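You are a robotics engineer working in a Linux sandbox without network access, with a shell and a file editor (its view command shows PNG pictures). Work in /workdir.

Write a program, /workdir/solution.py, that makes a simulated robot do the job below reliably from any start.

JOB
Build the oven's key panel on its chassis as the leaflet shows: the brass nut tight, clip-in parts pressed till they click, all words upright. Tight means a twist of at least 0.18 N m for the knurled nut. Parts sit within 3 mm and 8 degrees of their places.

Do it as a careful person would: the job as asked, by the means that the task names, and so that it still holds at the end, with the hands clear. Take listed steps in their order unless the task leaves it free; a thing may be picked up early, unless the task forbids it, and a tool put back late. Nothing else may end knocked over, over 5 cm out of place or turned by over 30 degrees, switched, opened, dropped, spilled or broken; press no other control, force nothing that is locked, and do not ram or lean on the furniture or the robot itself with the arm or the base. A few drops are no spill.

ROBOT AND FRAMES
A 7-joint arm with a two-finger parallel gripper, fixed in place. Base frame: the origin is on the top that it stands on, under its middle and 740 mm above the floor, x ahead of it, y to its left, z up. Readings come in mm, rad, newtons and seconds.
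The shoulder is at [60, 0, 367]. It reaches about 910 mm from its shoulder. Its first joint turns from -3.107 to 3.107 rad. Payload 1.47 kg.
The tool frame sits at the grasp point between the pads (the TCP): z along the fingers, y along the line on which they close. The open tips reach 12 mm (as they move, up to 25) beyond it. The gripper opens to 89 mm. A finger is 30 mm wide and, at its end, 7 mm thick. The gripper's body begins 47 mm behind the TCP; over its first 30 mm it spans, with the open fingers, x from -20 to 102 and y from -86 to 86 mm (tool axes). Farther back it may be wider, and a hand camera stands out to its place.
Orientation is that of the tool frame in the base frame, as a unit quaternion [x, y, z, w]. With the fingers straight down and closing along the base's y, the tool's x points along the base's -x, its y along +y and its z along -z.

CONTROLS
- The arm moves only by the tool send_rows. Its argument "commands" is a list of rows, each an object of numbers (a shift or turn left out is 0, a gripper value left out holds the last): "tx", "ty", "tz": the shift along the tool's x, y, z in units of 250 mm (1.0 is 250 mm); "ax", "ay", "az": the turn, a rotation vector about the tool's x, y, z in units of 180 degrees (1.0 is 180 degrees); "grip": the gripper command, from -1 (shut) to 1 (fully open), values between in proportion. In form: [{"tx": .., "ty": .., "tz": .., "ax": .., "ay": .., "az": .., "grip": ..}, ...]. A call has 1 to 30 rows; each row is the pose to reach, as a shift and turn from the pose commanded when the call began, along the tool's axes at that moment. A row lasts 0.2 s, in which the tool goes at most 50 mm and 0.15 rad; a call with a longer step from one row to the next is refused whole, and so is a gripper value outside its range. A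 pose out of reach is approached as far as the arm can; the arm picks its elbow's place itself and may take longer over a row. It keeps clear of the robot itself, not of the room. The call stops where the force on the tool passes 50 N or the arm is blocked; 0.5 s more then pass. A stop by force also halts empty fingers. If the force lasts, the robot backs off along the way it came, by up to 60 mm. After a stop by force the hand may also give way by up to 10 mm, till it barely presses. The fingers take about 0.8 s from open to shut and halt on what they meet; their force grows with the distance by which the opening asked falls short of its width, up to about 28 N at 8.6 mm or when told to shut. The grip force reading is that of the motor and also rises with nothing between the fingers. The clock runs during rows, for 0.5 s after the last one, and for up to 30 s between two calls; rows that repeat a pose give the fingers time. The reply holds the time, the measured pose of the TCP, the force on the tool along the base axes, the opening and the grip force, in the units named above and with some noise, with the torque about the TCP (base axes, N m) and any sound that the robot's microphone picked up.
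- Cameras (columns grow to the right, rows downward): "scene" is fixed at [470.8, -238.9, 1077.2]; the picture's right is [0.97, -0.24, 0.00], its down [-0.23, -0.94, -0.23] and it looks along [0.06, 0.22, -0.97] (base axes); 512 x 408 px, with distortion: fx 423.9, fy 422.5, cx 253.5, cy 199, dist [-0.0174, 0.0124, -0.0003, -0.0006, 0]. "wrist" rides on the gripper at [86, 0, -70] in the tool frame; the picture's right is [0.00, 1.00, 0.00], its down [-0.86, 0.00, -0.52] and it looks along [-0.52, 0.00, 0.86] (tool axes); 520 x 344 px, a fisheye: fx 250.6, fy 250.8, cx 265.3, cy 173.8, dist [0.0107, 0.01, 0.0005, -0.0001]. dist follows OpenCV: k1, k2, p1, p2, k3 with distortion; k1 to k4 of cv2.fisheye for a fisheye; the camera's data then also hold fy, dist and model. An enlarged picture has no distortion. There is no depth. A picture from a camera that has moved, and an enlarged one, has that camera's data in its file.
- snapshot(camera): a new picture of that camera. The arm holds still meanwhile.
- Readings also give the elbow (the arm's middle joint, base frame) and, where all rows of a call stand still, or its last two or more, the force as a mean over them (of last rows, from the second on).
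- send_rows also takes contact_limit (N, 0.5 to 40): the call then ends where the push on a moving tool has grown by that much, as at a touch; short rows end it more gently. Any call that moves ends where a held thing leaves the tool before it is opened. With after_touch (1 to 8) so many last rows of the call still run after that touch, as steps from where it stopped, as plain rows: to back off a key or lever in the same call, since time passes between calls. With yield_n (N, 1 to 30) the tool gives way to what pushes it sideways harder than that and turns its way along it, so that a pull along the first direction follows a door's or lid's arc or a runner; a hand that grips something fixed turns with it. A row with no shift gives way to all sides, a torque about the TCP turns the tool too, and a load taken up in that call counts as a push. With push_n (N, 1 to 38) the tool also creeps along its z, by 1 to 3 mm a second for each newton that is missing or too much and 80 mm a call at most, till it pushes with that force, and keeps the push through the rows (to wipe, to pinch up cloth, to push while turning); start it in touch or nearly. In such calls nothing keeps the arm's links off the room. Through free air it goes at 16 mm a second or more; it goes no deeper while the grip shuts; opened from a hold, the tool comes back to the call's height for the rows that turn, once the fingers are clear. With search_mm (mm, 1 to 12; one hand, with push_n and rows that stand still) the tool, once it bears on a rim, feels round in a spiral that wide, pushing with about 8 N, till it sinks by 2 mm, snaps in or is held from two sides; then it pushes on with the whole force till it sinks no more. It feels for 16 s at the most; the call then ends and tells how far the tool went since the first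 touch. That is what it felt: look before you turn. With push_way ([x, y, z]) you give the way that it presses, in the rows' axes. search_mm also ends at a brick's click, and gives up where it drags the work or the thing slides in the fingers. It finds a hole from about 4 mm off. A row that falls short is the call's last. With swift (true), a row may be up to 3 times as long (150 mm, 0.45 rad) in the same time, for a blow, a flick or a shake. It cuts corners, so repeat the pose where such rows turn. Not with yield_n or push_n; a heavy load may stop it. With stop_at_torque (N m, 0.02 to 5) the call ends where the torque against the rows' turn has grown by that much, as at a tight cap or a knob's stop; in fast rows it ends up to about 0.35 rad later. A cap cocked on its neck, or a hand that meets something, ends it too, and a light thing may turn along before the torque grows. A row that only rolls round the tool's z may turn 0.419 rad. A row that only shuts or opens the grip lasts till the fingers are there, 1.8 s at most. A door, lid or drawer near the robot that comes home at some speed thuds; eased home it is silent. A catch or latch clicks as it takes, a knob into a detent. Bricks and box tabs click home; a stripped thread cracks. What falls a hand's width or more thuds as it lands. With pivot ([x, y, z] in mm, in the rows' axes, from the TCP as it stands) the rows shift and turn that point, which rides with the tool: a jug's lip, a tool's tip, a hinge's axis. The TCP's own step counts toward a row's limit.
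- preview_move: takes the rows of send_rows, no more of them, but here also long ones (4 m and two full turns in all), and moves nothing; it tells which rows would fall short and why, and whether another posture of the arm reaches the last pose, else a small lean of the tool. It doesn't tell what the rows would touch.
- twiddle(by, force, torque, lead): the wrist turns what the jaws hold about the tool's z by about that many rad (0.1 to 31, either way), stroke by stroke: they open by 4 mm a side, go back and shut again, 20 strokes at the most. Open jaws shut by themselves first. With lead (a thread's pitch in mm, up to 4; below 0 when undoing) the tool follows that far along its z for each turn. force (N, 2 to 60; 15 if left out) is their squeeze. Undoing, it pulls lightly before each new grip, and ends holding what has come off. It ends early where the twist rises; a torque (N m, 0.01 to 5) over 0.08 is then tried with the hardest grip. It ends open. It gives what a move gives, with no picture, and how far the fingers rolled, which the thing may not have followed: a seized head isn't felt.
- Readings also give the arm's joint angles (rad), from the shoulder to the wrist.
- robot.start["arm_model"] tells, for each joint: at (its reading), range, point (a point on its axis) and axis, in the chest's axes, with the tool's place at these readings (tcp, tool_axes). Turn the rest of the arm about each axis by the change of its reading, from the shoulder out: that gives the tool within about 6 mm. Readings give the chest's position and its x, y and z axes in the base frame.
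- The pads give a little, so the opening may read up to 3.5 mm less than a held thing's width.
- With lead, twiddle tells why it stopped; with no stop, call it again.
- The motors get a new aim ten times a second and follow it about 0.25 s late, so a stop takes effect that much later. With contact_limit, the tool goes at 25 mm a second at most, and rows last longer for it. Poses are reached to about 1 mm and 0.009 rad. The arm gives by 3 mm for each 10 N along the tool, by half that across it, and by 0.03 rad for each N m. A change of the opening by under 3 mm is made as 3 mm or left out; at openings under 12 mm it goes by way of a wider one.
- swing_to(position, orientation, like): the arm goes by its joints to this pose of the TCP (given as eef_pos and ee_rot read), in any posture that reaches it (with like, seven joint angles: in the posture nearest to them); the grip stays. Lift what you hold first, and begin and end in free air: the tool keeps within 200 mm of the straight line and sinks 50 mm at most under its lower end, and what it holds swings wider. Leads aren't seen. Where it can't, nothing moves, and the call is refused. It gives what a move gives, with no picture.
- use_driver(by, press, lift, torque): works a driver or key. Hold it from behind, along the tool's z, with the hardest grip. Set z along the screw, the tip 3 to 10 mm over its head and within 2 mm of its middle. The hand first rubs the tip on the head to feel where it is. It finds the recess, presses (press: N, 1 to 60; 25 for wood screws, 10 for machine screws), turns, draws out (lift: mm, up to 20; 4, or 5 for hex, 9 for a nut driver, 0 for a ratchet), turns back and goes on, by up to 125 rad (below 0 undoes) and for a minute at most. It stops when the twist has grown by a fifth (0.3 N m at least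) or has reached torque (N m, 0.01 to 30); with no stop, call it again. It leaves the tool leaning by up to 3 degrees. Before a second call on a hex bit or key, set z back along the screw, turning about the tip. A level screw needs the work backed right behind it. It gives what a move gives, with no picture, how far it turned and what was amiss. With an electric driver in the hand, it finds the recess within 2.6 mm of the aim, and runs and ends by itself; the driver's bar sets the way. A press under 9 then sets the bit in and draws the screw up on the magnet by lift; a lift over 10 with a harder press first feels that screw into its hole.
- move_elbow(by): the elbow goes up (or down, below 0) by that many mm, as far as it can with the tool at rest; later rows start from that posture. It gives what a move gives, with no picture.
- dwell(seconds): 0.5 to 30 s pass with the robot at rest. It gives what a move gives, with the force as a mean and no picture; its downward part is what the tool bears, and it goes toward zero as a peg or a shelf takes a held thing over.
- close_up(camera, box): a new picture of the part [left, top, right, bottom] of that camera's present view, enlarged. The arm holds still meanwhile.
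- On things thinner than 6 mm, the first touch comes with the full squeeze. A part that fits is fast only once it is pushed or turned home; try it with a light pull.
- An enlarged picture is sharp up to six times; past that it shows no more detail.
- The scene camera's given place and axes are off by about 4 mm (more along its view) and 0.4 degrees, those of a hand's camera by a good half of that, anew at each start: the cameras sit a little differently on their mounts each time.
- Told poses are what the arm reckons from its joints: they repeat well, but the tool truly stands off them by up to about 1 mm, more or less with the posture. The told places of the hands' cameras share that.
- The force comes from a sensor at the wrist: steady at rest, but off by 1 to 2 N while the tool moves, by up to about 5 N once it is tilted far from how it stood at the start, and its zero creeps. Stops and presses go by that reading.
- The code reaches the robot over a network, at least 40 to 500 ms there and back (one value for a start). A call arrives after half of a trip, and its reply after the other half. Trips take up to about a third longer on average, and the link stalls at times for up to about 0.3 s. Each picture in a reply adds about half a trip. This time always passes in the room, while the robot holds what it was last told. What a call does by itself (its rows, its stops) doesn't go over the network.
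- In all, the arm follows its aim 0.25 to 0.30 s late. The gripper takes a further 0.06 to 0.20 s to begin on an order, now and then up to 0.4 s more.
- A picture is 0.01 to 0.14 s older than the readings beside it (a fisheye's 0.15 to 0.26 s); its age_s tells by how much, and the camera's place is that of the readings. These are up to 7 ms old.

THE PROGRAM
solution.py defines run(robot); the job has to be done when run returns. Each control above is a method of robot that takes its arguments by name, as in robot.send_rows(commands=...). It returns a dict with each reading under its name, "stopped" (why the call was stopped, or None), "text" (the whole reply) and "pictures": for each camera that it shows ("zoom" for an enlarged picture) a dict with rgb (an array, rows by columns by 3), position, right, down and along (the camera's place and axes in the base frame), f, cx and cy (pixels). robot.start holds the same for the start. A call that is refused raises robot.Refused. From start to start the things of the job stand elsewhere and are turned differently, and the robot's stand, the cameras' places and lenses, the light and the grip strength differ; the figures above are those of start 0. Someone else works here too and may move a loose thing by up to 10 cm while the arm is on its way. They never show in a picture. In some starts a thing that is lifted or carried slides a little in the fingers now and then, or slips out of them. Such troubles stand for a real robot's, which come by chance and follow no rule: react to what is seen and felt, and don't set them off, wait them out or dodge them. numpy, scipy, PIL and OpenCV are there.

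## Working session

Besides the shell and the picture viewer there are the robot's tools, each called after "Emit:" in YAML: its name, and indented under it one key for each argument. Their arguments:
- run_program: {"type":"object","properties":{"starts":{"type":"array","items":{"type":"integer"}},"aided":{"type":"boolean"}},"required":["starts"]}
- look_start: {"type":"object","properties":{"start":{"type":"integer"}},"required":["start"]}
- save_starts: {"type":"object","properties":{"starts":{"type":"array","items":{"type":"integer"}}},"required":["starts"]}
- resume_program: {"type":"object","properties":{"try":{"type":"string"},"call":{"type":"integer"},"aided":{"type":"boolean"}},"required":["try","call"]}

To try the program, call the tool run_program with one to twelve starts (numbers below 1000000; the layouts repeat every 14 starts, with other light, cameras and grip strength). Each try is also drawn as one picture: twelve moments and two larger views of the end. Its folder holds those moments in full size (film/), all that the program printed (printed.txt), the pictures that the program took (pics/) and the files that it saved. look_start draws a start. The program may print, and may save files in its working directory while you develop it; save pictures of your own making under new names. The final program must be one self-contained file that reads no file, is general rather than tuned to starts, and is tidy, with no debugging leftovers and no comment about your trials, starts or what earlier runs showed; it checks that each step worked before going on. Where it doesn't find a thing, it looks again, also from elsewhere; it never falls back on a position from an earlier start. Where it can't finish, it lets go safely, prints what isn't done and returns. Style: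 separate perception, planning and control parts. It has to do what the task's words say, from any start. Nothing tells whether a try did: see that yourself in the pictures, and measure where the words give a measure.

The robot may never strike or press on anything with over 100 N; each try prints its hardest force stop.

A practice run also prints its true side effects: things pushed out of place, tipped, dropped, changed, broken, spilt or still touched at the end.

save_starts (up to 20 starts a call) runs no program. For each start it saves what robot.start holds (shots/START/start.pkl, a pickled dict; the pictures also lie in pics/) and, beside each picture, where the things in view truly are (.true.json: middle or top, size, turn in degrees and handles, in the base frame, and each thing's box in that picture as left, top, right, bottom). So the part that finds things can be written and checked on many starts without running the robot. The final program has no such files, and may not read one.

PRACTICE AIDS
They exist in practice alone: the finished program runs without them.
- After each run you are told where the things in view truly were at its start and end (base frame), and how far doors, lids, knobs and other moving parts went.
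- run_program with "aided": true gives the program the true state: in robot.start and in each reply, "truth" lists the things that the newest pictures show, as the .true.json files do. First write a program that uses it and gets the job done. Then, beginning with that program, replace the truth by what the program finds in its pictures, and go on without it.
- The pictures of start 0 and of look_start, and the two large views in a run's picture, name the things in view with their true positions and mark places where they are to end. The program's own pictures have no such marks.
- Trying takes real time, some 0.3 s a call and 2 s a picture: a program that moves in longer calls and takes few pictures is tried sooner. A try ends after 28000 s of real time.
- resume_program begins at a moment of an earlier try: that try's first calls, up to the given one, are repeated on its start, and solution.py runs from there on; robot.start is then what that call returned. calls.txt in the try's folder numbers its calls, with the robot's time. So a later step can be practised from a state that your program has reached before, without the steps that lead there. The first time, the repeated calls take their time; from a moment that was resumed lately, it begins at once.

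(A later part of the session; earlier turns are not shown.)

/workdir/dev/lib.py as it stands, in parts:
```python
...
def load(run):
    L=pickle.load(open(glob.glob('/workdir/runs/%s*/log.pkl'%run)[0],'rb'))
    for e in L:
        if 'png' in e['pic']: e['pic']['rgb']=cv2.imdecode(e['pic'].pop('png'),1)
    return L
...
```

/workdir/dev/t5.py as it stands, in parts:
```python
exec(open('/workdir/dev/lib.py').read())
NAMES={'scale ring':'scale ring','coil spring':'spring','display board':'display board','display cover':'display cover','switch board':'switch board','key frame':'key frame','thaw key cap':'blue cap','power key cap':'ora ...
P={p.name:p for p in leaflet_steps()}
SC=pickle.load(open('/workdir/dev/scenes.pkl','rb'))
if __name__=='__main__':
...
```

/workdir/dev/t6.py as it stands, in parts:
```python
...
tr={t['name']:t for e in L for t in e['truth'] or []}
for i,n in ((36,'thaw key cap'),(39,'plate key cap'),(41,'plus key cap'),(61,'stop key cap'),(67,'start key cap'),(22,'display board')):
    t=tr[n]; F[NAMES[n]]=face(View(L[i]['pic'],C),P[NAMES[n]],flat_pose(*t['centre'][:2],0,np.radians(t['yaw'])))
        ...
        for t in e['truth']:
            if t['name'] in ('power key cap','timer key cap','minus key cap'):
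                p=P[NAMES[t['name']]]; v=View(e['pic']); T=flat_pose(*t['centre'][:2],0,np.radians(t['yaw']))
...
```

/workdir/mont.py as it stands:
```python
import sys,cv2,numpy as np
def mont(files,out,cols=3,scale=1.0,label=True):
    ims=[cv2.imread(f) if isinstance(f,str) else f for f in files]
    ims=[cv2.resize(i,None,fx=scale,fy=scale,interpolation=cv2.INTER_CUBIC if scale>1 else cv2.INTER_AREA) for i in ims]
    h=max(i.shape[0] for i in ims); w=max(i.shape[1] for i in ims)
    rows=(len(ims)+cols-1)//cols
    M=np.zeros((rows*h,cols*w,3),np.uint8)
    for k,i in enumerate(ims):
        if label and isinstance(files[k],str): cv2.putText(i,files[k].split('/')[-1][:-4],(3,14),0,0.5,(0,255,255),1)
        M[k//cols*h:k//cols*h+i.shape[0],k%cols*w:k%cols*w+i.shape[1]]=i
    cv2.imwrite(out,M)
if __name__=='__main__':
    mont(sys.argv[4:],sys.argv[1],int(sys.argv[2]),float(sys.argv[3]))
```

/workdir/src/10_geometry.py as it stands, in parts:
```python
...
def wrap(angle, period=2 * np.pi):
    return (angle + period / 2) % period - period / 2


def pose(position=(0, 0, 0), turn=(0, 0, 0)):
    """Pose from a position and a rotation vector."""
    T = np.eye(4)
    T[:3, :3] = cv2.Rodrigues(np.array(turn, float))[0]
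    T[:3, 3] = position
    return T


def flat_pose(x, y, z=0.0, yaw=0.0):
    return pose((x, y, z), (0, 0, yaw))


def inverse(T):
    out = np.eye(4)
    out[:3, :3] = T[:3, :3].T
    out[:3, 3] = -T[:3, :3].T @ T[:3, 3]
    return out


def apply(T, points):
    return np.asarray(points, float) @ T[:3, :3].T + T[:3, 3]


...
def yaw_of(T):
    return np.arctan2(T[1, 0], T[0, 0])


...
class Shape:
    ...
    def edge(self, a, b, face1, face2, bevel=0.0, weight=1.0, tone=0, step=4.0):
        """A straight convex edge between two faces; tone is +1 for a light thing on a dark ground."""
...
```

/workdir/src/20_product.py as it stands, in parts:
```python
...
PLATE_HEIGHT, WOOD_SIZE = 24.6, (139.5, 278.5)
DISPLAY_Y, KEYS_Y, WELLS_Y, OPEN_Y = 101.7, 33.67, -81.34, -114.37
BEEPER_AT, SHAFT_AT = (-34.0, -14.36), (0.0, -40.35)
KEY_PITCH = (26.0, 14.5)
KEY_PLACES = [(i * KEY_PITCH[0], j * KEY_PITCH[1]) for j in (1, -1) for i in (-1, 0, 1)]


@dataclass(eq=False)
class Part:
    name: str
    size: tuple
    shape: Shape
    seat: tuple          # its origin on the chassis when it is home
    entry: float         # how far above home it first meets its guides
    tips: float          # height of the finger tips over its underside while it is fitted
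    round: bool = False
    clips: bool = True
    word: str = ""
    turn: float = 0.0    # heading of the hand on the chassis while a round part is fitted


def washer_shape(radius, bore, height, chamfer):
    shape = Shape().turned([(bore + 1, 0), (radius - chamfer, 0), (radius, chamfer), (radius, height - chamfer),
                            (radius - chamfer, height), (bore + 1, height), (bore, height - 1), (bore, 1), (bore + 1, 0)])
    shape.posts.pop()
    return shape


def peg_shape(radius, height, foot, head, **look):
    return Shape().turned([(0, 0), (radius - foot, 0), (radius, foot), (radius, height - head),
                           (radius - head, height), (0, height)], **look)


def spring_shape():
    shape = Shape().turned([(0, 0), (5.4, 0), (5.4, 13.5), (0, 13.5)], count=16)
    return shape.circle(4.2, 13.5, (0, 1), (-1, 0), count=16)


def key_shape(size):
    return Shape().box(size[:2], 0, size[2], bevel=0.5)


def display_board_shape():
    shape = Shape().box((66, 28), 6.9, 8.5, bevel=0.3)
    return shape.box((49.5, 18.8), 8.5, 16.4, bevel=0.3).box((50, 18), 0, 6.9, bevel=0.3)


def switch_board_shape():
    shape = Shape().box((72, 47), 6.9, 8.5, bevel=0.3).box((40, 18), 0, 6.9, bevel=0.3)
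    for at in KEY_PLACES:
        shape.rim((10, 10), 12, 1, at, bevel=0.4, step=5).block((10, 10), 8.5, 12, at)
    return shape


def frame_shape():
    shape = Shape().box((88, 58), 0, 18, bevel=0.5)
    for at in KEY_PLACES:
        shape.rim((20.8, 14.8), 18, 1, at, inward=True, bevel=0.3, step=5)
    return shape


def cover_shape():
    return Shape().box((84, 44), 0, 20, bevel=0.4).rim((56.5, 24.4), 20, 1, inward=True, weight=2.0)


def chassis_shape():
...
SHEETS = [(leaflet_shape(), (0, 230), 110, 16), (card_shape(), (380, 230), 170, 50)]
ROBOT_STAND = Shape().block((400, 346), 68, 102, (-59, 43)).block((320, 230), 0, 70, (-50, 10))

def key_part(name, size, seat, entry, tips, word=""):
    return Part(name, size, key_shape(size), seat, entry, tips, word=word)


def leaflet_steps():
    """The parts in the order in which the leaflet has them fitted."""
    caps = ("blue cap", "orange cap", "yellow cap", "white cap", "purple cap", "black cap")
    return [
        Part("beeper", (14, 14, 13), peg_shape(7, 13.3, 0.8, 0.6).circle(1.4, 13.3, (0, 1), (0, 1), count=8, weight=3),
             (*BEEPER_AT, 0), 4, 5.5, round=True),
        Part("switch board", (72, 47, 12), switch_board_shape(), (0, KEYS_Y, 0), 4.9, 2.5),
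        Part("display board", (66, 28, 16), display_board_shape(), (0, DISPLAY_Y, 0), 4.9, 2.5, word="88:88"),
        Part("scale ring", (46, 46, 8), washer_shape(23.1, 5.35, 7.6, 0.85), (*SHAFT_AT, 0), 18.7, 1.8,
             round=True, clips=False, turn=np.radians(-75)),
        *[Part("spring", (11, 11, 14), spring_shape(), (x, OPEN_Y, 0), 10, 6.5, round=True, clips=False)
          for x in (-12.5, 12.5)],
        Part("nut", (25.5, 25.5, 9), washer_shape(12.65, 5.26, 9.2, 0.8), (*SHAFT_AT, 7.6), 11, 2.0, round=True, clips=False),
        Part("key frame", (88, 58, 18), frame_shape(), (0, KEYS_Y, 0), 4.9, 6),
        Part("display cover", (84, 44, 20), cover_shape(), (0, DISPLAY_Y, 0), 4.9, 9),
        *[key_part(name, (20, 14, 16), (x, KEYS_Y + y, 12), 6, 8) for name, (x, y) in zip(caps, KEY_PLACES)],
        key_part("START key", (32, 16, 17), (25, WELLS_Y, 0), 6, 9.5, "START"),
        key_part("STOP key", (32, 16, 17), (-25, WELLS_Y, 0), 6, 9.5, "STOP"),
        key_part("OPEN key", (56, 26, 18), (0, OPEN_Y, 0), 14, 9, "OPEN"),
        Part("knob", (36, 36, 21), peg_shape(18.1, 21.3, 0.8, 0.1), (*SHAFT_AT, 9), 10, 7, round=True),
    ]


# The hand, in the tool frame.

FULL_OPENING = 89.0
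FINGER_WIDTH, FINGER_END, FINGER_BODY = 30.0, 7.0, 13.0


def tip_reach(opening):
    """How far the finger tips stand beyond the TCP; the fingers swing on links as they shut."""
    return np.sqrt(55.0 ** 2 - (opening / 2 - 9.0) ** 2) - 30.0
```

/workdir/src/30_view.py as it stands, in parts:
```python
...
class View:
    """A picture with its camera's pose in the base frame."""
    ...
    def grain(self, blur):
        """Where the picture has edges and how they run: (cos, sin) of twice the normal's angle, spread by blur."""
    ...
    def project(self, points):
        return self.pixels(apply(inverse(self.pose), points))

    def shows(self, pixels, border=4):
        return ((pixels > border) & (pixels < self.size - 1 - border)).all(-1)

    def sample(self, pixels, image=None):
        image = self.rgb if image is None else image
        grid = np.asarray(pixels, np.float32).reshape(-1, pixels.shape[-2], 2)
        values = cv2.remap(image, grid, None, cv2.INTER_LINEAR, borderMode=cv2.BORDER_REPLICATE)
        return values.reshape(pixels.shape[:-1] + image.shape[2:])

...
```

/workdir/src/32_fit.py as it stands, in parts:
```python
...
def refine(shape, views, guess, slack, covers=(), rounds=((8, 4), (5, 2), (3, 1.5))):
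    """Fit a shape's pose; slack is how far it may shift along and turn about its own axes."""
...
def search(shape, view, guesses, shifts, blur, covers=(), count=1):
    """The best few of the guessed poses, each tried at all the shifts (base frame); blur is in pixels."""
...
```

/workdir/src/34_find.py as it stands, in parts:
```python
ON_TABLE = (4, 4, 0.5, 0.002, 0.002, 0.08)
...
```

View /workdir/v/a.png

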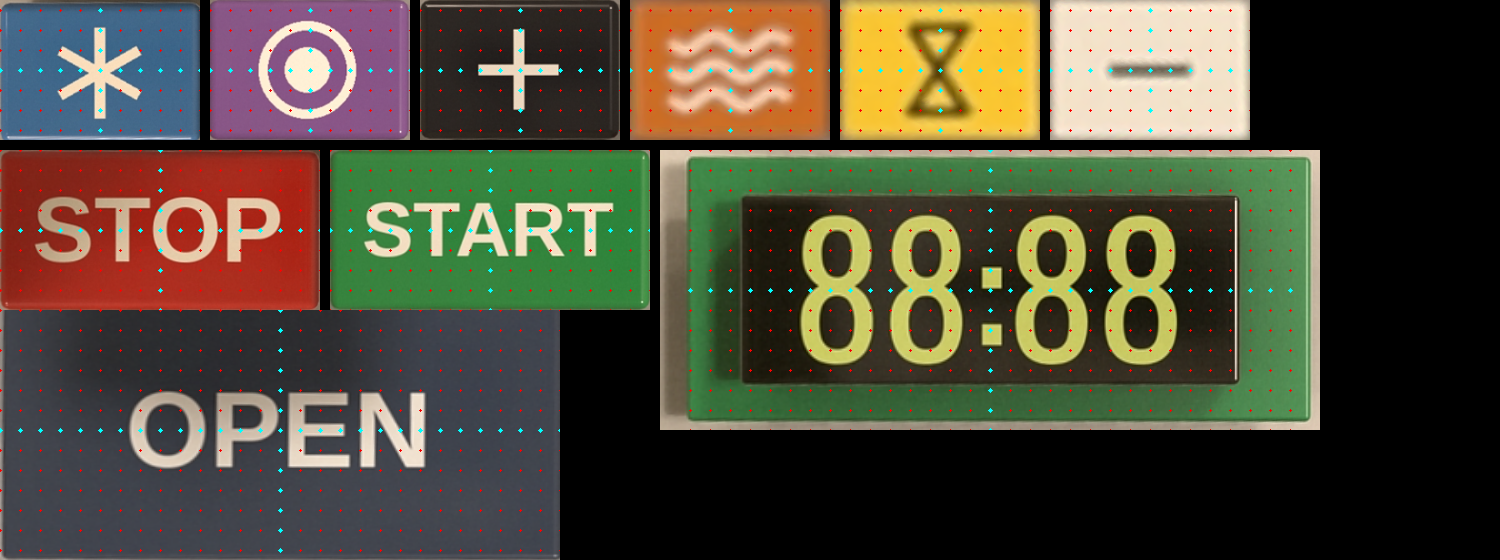

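```bash
cd /workdir && python3 - <<'E'
s=open('/workdir/src/20_product.py').read()
a=s.index("@dataclass(eq=False)"); b=s.index("def washer_shape")
s=s[:a]+'''@dataclass(eq=False)
class Body:
    """What parts of one build have in common."""
    size: tuple
    shape: Shape
    entry: float         # how far above home it first meets its guides
    tips: float          # height of the finger tips over its underside while it is fitted
    round: bool = False
    deck: float = None   # height of the face that has its outline, if that is not its top

    def __post_init__(self):
        self.deck = self.deck or self.size[2]

    def outline(self, grow=0.0, z=0.0, step=3.0):
        """Points round the body's footprint."""
        a, b = self.size[0] / 2 + grow, self.size[1] / 2 + grow
        if self.round:
            angles = np.linspace(0, 2 * np.pi, int(2 * np.pi * a / step) + 4, endpoint=False)
            return np.c_[a * np.cos(angles), a * np.sin(angles), 0 * angles + z]
        xs, ys = np.linspace(-a, a, int(2 * a / step) + 2), np.linspace(-b, b, int(2 * b / step) + 2)
        return np.array([(x, y, z) for x in xs for y in (-b, b)] + [(x, y, z) for x in (-a, a) for y in ys[1:-1]])

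    def corners(self, grow=0.0):
        a, b = self.size[0] / 2 + grow, self.size[1] / 2 + grow
        return np.array(list(itertools.product((-a, a), (-b, b), (0, self.size[2]))))


@dataclass(eq=False)
class Part:
    name: str
    body: Body
    colour: tuple              # red, green and blue, with the table's grey as one
    seat: tuple                # its origin on the chassis when it is home
    mark: np.ndarray = None    # what is printed on its top
    worded: bool = False
    clips: bool = True
    turn: float = 0.0          # heading of the hand on the chassis while a round part is fitted


MARK_SCALE = 4    # pixels of a mark to the mm


def stroke_mark(size, strokes, width, light=True):
    """A printed sign, drawn from strokes; rows run with y."""
    fine = 8 * MARK_SCALE
    image = np.zeros((size[1] * fine, size[0] * fine), np.uint8)
    lines = [np.round((np.array(stroke) + np.array(size) / 2) * fine).astype(np.int32) for stroke in strokes]
    cv2.polylines(image, lines, False, 255, int(width * fine))
    return cv2.resize(image, None, fx=1 / 8, fy=1 / 8, interpolation=cv2.INTER_AREA) * np.float32(1 if light else -1)


LETTERS = {
    "S": [[(1, .8), (.75, 1), (.25, 1), (0, .78), (.2, .56), (.8, .44), (1, .22), (.75, 0), (.25, 0), (0, .2)]],
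    "T": [[(0, 1), (1, 1)], [(.5, 1), (.5, 0)]],
    "O": [[(0, .3), (0, .7), (.28, 1), (.72, 1), (1, .7), (1, .3), (.72, 0), (.28, 0), (0, .3)]],
    "P": [[(0, 0), (0, 1), (.75, 1), (1, .8), (1, .6), (.75, .4), (0, .4)]],
    "A": [[(0, 0), (.5, 1), (1, 0)], [(.15, .3), (.85, .3)]],
    "R": [[(0, 0), (0, 1), (.7, 1), (.92, .82), (.92, .62), (.7, .45), (0, .45)], [(.55, .45), (1, 0)]],
    "E": [[(1, 0), (0, 0), (0, 1), (1, 1)], [(0, .5), (.9, .5)]],
    "N": [[(0, 0), (0, 1), (1, 0), (1, 1)]],
}


def word_mark(word, spans, height):
    width = 0.19 * height
    strokes = [(left + width / 2, (width - height) / 2) + np.array(stroke) * (right - left - width, height - width)
               for letter, (left, right) in zip(word, spans) for stroke in LETTERS[letter]]
    return stroke_mark((int(spans[-1][1]) * 2 + 2, 10), strokes, width)


def cap_marks():
    """The signs on the six small caps, in the order of the key card."""
    around, along = np.linspace(0, 2 * np.pi, 25), np.linspace(-5.7, 5.7, 25)
    circle = np.c_[np.cos(around), np.sin(around)]
    signs = [([[4.2 * circle[k], -4.2 * circle[k]] for k in (2, 6, 10)], True),
             ([np.c_[along, y + 0.7 * np.sin(along * 1.26)] for y in (-2.8, 0, 2.8)], True),
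             ([[(-2.7, 4.2), (2.7, 4.2), (-2.7, -4.2), (2.7, -4.2), (-2.7, 4.2)]], False),
             ([[(-3.5, 0), (3.5, 0)]], False),
             ([radius * circle for radius in (4.4, 1.8, 1.0, 0.3)], True),
             ([[(-3.5, 0), (3.5, 0)], [(0, -3.5), (0, 3.5)]], True)]
    return [stroke_mark((15, 10), strokes, 1.1, light) for strokes, light in signs]


'''+s[b:]
a=s.index("def key_part("); b=s.index("# The hand, in the tool frame.")
s=s[:a]+'''def leaflet_steps():
    """The parts in the order in which the leaflet has them fitted."""
    gold, green, slate = (1.05, 0.78, 0.24), (0.30, 0.68, 0.38), (0.46, 0.50, 0.58)
    beeper = Body((14, 14, 13), peg_shape(7, 13.3, 0.8, 0.6).circle(1.4, 13.3, UP_FACE, UP_FACE, count=8, weight=3),
                  4, 5.5, round=True)
    switch_board = Body((72, 47, 12), switch_board_shape(), 4.9, 2.5, deck=8.5)
    display_board = Body((66, 28, 16.4), display_board_shape(), 4.9, 2.5, deck=8.5)
    ring = Body((46, 46, 7.6), washer_shape(23.1, 5.35, 7.6, 0.85), 18.7, 1.8, round=True)
    spring = Body((11, 11, 14), spring_shape(), 10, 6.5, round=True)
    nut = Body((25.5, 25.5, 9), washer_shape(12.65, 5.26, 9.2, 0.8), 11, 2.0, round=True)
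    frame = Body((88, 58, 18), frame_shape(), 4.9, 6)
    cover = Body((84, 44, 20), cover_shape(), 4.9, 9)
    cap = Body((20, 14, 16), key_shape((20, 14, 16)), 6, 8)
    key = Body((32, 16, 17), key_shape((32, 16, 17)), 6, 9.5)
    bar = Body((56, 26, 18), key_shape((56, 26, 18)), 14, 9)
    knob = Body((36, 36, 21), peg_shape(18.1, 21.3, 0.8, 0.1), 10, 7, round=True)
    caps = {"blue": (0.38, 0.70, 1.08), "orange": (1.33, 0.74, 0.27), "yellow": (1.36, 1.16, 0.33),
            "white": (1.33, 1.33, 1.28), "purple": (0.78, 0.52, 0.93), "black": (0.27, 0.27, 0.27)}
    colon = stroke_mark((4, 14), [[(0, y - 0.1), (0, y + 0.1)] for y in (1.2, -4.45)], 2.0)
    start = word_mark("START", [(-12.5, -8), (-7.6, -3.1), (-3.2, 1.8), (2.6, 7.4), (7.8, 12.3)], 5.4)
    stop = word_mark("STOP", [(-12.4, -7), (-6.4, -1), (-0.7, 5.8), (6.7, 12)], 6.4)
    opens = word_mark("OPEN", [(-14.8, -7.4), (-6.1, -0.1), (1.1, 7.1), (8.3, 14.7)], 7.4)
    return [
        Part("beeper", beeper, gold, (*BEEPER_AT, 0)),
        Part("switch board", switch_board, green, (0, KEYS_Y, 0)),
        Part("display board", display_board, green, (0, DISPLAY_Y, 0), colon, worded=True),
        Part("scale ring", ring, (1.3, 1.3, 1.3), (*SHAFT_AT, 0), clips=False, turn=np.radians(-75)),
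        Part("left spring", spring, (0.7, 0.7, 0.7), (-12.5, OPEN_Y, 0), clips=False),
        Part("right spring", spring, (0.7, 0.7, 0.7), (12.5, OPEN_Y, 0), clips=False),
        Part("knurled nut", nut, gold, (*SHAFT_AT, 7.6), clips=False),
        Part("key frame", frame, slate, (0, KEYS_Y, 0)),
        Part("display cover", cover, slate, (0, DISPLAY_Y, 0)),
        *[Part(f"{name} cap", cap, colour, (x, KEYS_Y + y, 12), mark)
          for (name, colour), (x, y), mark in zip(caps.items(), KEY_PLACES, cap_marks())],
        Part("START key", key, (0.36, 0.88, 0.45), (25, WELLS_Y, 0), start, worded=True),
        Part("STOP key", key, (1.12, 0.33, 0.30), (-25, WELLS_Y, 0), stop, worded=True),
        Part("OPEN key", bar, slate, (0, OPEN_Y, 0), opens, worded=True),
        Part("timer knob", knob, (0.3, 0.3, 0.3), (*SHAFT_AT, 9)),
    ]


'''+s[b:]
s=s.replace("KEY_PITCH = (26.0, 14.5)\n","KEY_PITCH = (26.0, 14.5)\nUP_FACE = (0, 1)\n").replace("circle(4.2, 13.5, (0, 1),","circle(4.2, 13.5, UP_FACE,")
open('/workdir/src/20_product.py','w').write(s)
E
cat >> src/34_find.py <<'E'


def silhouette(view, shape, place, grow=0.0):
    """The pixels that a shape's blocks cover."""
    mask = np.zeros(view.rgb.shape[:2], np.uint8)
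    camera = inverse(view.pose) @ place
    for block in shape.blocks:
        sides = [np.linspace(block[k] - grow, block[k + 3] + grow, 7) for k in range(3)]
        points = apply(camera, list(itertools.product(*sides)))
        points = points[points[:, 2] > 0.2 * np.linalg.norm(points, axis=1)]
        if len(points) > 2:
            cv2.fillConvexPoly(mask, cv2.convexHull(view.pixels(points).astype(np.int32)), 1)
    return mask


def table_colour(view, chassis):
    """The table's colour beside the chassis."""
    flat, shown = view.flat(chassis @ pose((0, 0, -PLATE_HEIGHT)), np.arange(85, 300, 3.0), np.arange(-130, 130, 3.0))
    return np.median(flat[shown], axis=0)


def colour_miss(part, view, place, table):
    """How far the colour of a part's top is from its own, given that light and glare vary."""
    pixels = view.project(apply(place, part.body.outline(-1.9, part.body.deck, 1.5)))
    pixels = pixels[view.shows(pixels)]
    if len(pixels) < 6:
        return 1.0
    seen = np.median(view.sample(pixels), axis=0) / table
    gain, glare = (values.reshape(-1, 1) for values in np.meshgrid(np.geomspace(0.35, 2.6, 30), np.linspace(0, 2, 41)))
    miss = np.minimum(np.hypot(gain * part.colour, glare), 250 / table) - seen
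    return float(np.min(2.5 * np.linalg.norm(miss, axis=1) / (seen.mean() + 0.5)
                        + 0.25 * np.log(gain[:, 0]) ** 2 + 0.18 * glare[:, 0]))


def mark_match(part, view, place):
    """How well a part's print matches the picture as it is posed, and turned by half a turn."""
    rows, columns = part.mark.shape
    xs, ys = ((np.arange(count + 8) - (count + 7) / 2) / MARK_SCALE for count in (columns, rows))
    flat = view.flat(place @ pose((0, 0, part.body.size[2])), xs, ys)[0].mean(2)
    flat -= cv2.GaussianBlur(flat, (0, 0), 3 * MARK_SCALE)
    mark = cv2.GaussianBlur(part.mark, (0, 0), 0.3 * MARK_SCALE)
    mark -= cv2.GaussianBlur(mark, (0, 0), 3 * MARK_SCALE)
    return [float(cv2.matchTemplate(np.ascontiguousarray(image), mark, cv2.TM_CCOEFF_NORMED).max())
            for image in (flat, flat[::-1, ::-1])]


@dataclass
class Sighting:
    part: Part
    pose: np.ndarray
    quality: float    # about 0.7 for a good sight of the right part, under 0.35 for a wrong one
    legible: bool     # its print, if it has one, was read


def judge(part, view, fit, table):
    """Whether a fitted shape is this part, with its pose turned the way its print reads."""
    quality = fit.score * min(1.0, fit.seen / 0.8) - 0.6 * max(colour_miss(part, view, fit.pose, table) - 0.12, 0)
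    if part.mark is None:
        return Sighting(part, fit.pose, quality, True)
    upright, turned = mark_match(part, view, fit.pose)
    place = fit.pose if upright >= turned or not part.worded else fit.pose @ flat_pose(0, 0, 0, np.pi)
    legible = max(upright, turned) > 0.6 and (abs(upright - turned) > 0.15 or not part.worded)
    return Sighting(part, place, quality + 0.3 * (min(max(upright, turned), 0.7) - 0.6), legible)


def disc(radius):
    return cv2.getStructuringElement(cv2.MORPH_ELLIPSE, (2 * radius + 1,) * 2)


def things_on_table(view, xs, ys, table, covers):
    """A map of what stands out from the table, less the known things and the floor beyond its edge."""
    plane = flat_pose(0, 0, 8)
    known = sum(silhouette(view, shape, place, 1.0) for shape, place in covers).astype(np.float32)
    flat, shown = view.flat(plane, xs, ys, cv2.GaussianBlur(view.rgb, (0, 0), 1.0))
    known = (view.flat(plane, xs, ys, known)[0] > 0) | ~shown
    sharp = np.linalg.norm(view.flat(plane, xs, ys, view.grain(0.5))[0], axis=2)
    light = (flat / table).mean(2)
    tint = np.linalg.norm(flat / table - light[..., None], axis=2) / (light + 0.1)
    bare = (tint < 0.12) & (light > 0.55) & (sharp < 0.25) & ~known
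    coarse = cv2.morphologyEx((bare | known)[::3, ::3].astype(np.uint8), cv2.MORPH_CLOSE, disc(15))
    within = cv2.resize(coarse, None, fx=3, fy=3, interpolation=cv2.INTER_NEAREST)[:len(ys), :len(xs)] > 0
    things = cv2.morphologyEx((within & ~bare & ~known).astype(np.uint8), cv2.MORPH_CLOSE, disc(2))
    return ndimage.binary_fill_holes(things) & ~known


def find_parts(view, parts, table, covers, region):
    """All that the view shows of these parts, standing on the table within a region (x0, y0, x1, y1)."""
    xs, ys = np.arange(region[0], region[2], 1.0), np.arange(region[1], region[3], 1.0)
    things = things_on_table(view, xs, ys, table, covers).astype(np.uint8)
    sightings = []
    for body in sorted({part.body for part in parts}, key=lambda body: -body.size[0] * body.size[1]):
        room = cv2.distanceTransform(things, cv2.DIST_L2, 5) > 0.3 * body.size[1]
        labels, count = ndimage.label(room)
        step = 1 if body.size[0] < 15 else 2
        turns = [0.0] if body.round else np.arange(0, np.pi, min(5.0 / body.size[0], 0.2))
        for label in range(1, count + 1):
            rows, columns = np.nonzero(labels[::step, ::step] == label)
            if not 0 < len(rows) < 8000:
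                continue
            spots = np.c_[xs[::step][columns], ys[::step][rows], 0 * rows]
            middle = spots.mean(0)
            guesses = [flat_pose(*middle, turn) for turn in turns]
            for guess in search(body.shape, view, guesses, spots - middle, step, covers, 2 + len(rows) * step ** 2 // 500):
                fit = refine(body.shape, [view], guess, ON_TABLE, covers, ((4, 2), (3, 1.5), (2, 1)))
                seen = [judge(part, view, fit, table) for part in parts if part.body is body]
                sightings += [sighting for sighting in seen if sighting.quality > 0.25]
                if max(sighting.quality for sighting in seen) > 0.52 and body.size[0] > 30:
                    outline = apply(fit.pose, body.outline(-1.0))[:, :2] - region[:2]
                    cv2.fillConvexPoly(things, cv2.convexHull(outline.astype(np.int32)), 0)
    return sightings


def overlap(one, other):
    """Whether two sightings claim the same piece of table."""
    def reaches_into(a, b):
        local = apply(inverse(b.pose) @ a.pose, np.r_[a.part.body.outline(-3.0), [(0, 0, 0)]])[:, :2]
        half = np.array(b.part.body.size[:2]) / 2
        return (np.linalg.norm(local, axis=1) < half[0] if b.part.body.round else (np.abs(local) < half).all(1)).any()
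    return reaches_into(one, other) or reaches_into(other, one)


def assign(sightings, parts):
    """One sighting for each part, the surest first; a small thing inside a large one is part of that."""
    rank = lambda sighting: sighting.quality + 0.1 * np.log(sighting.part.body.size[0] / 20) + 0.1 * sighting.legible
    chosen = {}
    for sighting in sorted(sightings, key=rank, reverse=True):
        if sighting.part in parts and sighting.part not in chosen and not any(overlap(sighting, other) for other in chosen.values()):
            chosen[sighting.part] = sighting
    return chosen
E
cat > dev/t7.py <<'E'
exec(open('/workdir/dev/lib.py').read())
import time
NAMES={'scale ring':'scale ring','coil spring':'spring','display board':'display board','display cover':'display cover','switch board':'switch board','key frame':'key frame','thaw key cap':'blue cap','power key cap':'orange cap','timer key cap':'yellow cap','minus key cap':'white cap','plate key cap':'purple cap','plus key cap':'black cap','round beeper':'beeper','knurled nut':'knurled nut','timer knob':'timer knob','stop key cap':'STOP key','start key cap':'START key'}
parts=leaflet_steps(); SC=pickle.load(open('/workdir/dev/scenes.pkl','rb')); ch=chassis_shape(); ims=[]; Q={}
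for d,(C,S) in list(SC.items()):
    if len(sys.argv)>1 and not re.search(sys.argv[1],d): continue
    L=load(d); t=time.time(); table=table_colour(View(L[0]['pic']),C)
    truth=[x for e in L for x in e['truth'] or []]
    covers=[(ch,C),(ROBOT_STAND,np.eye(4))]+[(s[0],T) for s,T in zip(SHEETS,S)]
    sights=[]
    for e in L:
        if e['tag']!='tile': continue
        v=View(e['pic']); c=np.array([[0,0,1],[519,0,1],[0,519,1],[519,519,1.]]); c[:,:2]=(c[:,:2]-v.centre)/v.focal; r=c@v.pose[:3,:3].T; g=v.pose[:3,3]-r*v.pose[2,3]/r[:,2:]
        reg=np.r_[g.min(0)[:2],g.max(0)[:2]]
        sights+=find_parts(v,parts,table,covers,reg)
        if len(sys.argv)>1:
            xs,ys=np.arange(reg[0],reg[2],1.0),np.arange(reg[1],reg[3],1.0); im=v.flat(flat_pose(0,0,8),xs,ys)[0]; im[things_on_table(v,xs,ys,table,covers),0]+=70; ims.append(im.clip(0,255).astype('u1')[::-1,:,::-1])
    A=assign(sights,parts); msg=[]
    for p in parts:
        if p not in A: msg.append('MISSING '+p.name); continue
        s=A[p]; tr=[x for x in truth if NAMES[x['name']] in p.name]; Q.setdefault(p.name,[]).append(s.quality)
        if not s.legible: msg.append('illegible %s %.2f'%(p.name,s.quality))
        if tr:
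            x=min(tr,key=lambda x:np.hypot(*(x['centre'][:2]-s.pose[:2,3]))); err=np.hypot(*(x['centre'][:2]-s.pose[:2,3])); ea=0 if p.body.round else np.degrees(wrap(np.radians(x['yaw'])-yaw_of(s.pose),2*np.pi if p.worded else np.pi))
            if err>8 or abs(ea)>4: msg.append('WRONG %s %.0f %.0f q%.2f'%(p.name,err,ea,s.quality))
    stray=[s for s in sights if not any(overlap(s,o) for o in A.values())]
    print(d[-7:],'%.1fs'%(time.time()-t),table,msg,'stray',[(s.part.name,round(s.quality,2),s.pose[:2,3].round()) for s in sorted(stray,key=lambda s:-s.quality)[:1]])
print({k:(round(min(v),2),round(np.median(v),2)) for k,v in Q.items()}.__repr__().replace('np.float64',''))
if ims: mont(ims,'/workdir/v/a.png',4,.9)
E
python3 dev/t7.py
```

```text
_start3 32.4s [124.14 123.08 116.72] ['illegible orange cap 0.78', 'illegible purple cap 0.59', 'illegible START key 0.31'] stray [('left spring', np.float64(0.42), array([332., 139.]))]
start14 27.9s [151.44 146.13 132.11] ['illegible orange cap 0.78', 'illegible black cap 0.48', 'WRONG black cap 7 -5 q0.48', 'illegible OPEN key 0.53'] stray [('white cap', np.float64(0.41), array([725.,  60.]))]
start15 40.3s [122.88 115.37 104.96] ['illegible orange cap 0.36'] stray [('left spring', np.float64(0.39), array([626.,  83.]))]
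start16 34.9s [153.59 147.48 134.71] ['illegible orange cap 0.79'] stray [('white cap', np.float64(0.47), array([383.,  56.]))]
start18 25.7s [132.91 129.71 119.47] [] stray [('black cap', np.float64(0.41), array([ 419., -219.]))]
start19 32.1s [185.5  180.27 166.24] ['illegible orange cap 0.61', 'illegible START key 0.51'] stray [('black cap', np.float64(0.44), array([ 401., -218.]))]
start20 34.3s [137.95 127.32 118.91] ['illegible display board 0.44', 'illegible orange cap 0.85'] stray [('black cap', np.float64(0.4), array([825.,  66.]))]
start21 33.6s [131.67 121.06 109.22] ['illegible orange cap 0.49'] stray [('left spring', np.float64(0.38), array([761.,  31.]))]
start22 30.5s [133.   124.8  113.33] [] stray [('left spring', np.float64(0.42), array([826., 136.]))]
start23 39.4s [158.38 150.14 133.38] ['illegible orange cap 0.37'] stray [('left spring', np.float64(0.43), array([294.,  68.]))]
start25 26.0s [163.41 151.19 135.24] ['illegible orange cap 0.73'] stray [('black cap', np.float64(0.48), array([ 232., -178.]))]
start26 29.1s [125.04 116.97 106.82] ['illegible orange cap 0.73'] stray [('left spring', np.float64(0.39), array([617., 102.]))]
start27 32.5s [132.24 120.52 107.71] ['illegible orange cap 0.75'] stray [('left spring', np.float64(0.44), array([747., -24.]))]
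{'beeper': ((0.48), (0.57)), 'switch board': ((0.6), (0.76)), 'display board': ((0.44), (0.73)), 'scale ring': ((0.49), (0.54)), 'left spring': ((0.51), (0.58)), 'right spring': ((0.43), (0.54)), 'knurled nut': ((0.48), (0.58)), 'key frame': ((0.61), (0.75)), 'display cover': ((0.62), (0.81)), 'blue cap': ((0.74), (0.83)), 'orange cap': ((0.36), (0.73)), 'yellow cap': ((0.33), (0.88)), 'white cap': ((0.68), (0.89)), 'purple cap': ((0.52), (0.74)), 'black cap': ((0.48), (0.85)), 'START key': ((0.31), (0.78)), 'STOP key': ((0.47), (0.78)), 'OPEN key': ((0.53), (0.8)), 'timer knob': ((0.62), (0.75))}
```

```bash
cd /workdir && python3 -m cProfile -s cumtime dev/t7.py start14 2>&1 | grep -E "cumtime|\.py|<string>" | head -16 | cut -c1-130
```

```text
   ncalls  tottime  percall  cumtime  percall filename:lineno(function)
        1    0.009    0.009   34.548   34.548 t7.py:1(<module>)
        8    0.070    0.009   32.767    4.096 34_find.py:126(find_parts)
    15573    0.271    0.000   17.242    0.001 32_fit.py:10(edges_in_sight)
      569    1.804    0.003   15.188    0.027 32_fit.py:61(search)
     1592    0.017    0.000   13.651    0.009 32_fit.py:52(refine)
     1592    0.839    0.001   11.565    0.007 32_fit.py:21(solve_edges)
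    77865    4.536    0.000    9.063    0.000 10_geometry.py:146(hides)
    15573    1.188    0.000    7.245    0.000 10_geometry.py:165(seen_from)
     4776    0.011    0.000    6.138    0.001 32_fit.py:56(<lambda>)
     2943    0.022    0.000    3.177    0.001 34_find.py:95(judge)
   105249    2.987    0.000    2.987    0.000 30_view.py:33(pixels)
     4776    0.959    0.000    2.893    0.001 30_view.py:77(__init__)
     3184    0.005    0.000    2.032    0.001 32_fit.py:58(<genexpr>)
     1652    0.023    0.000    1.971    0.001 34_find.py:75(mark_match)
    43917    0.553    0.000    1.767    0.000 numeric.py:1556(cross)
```

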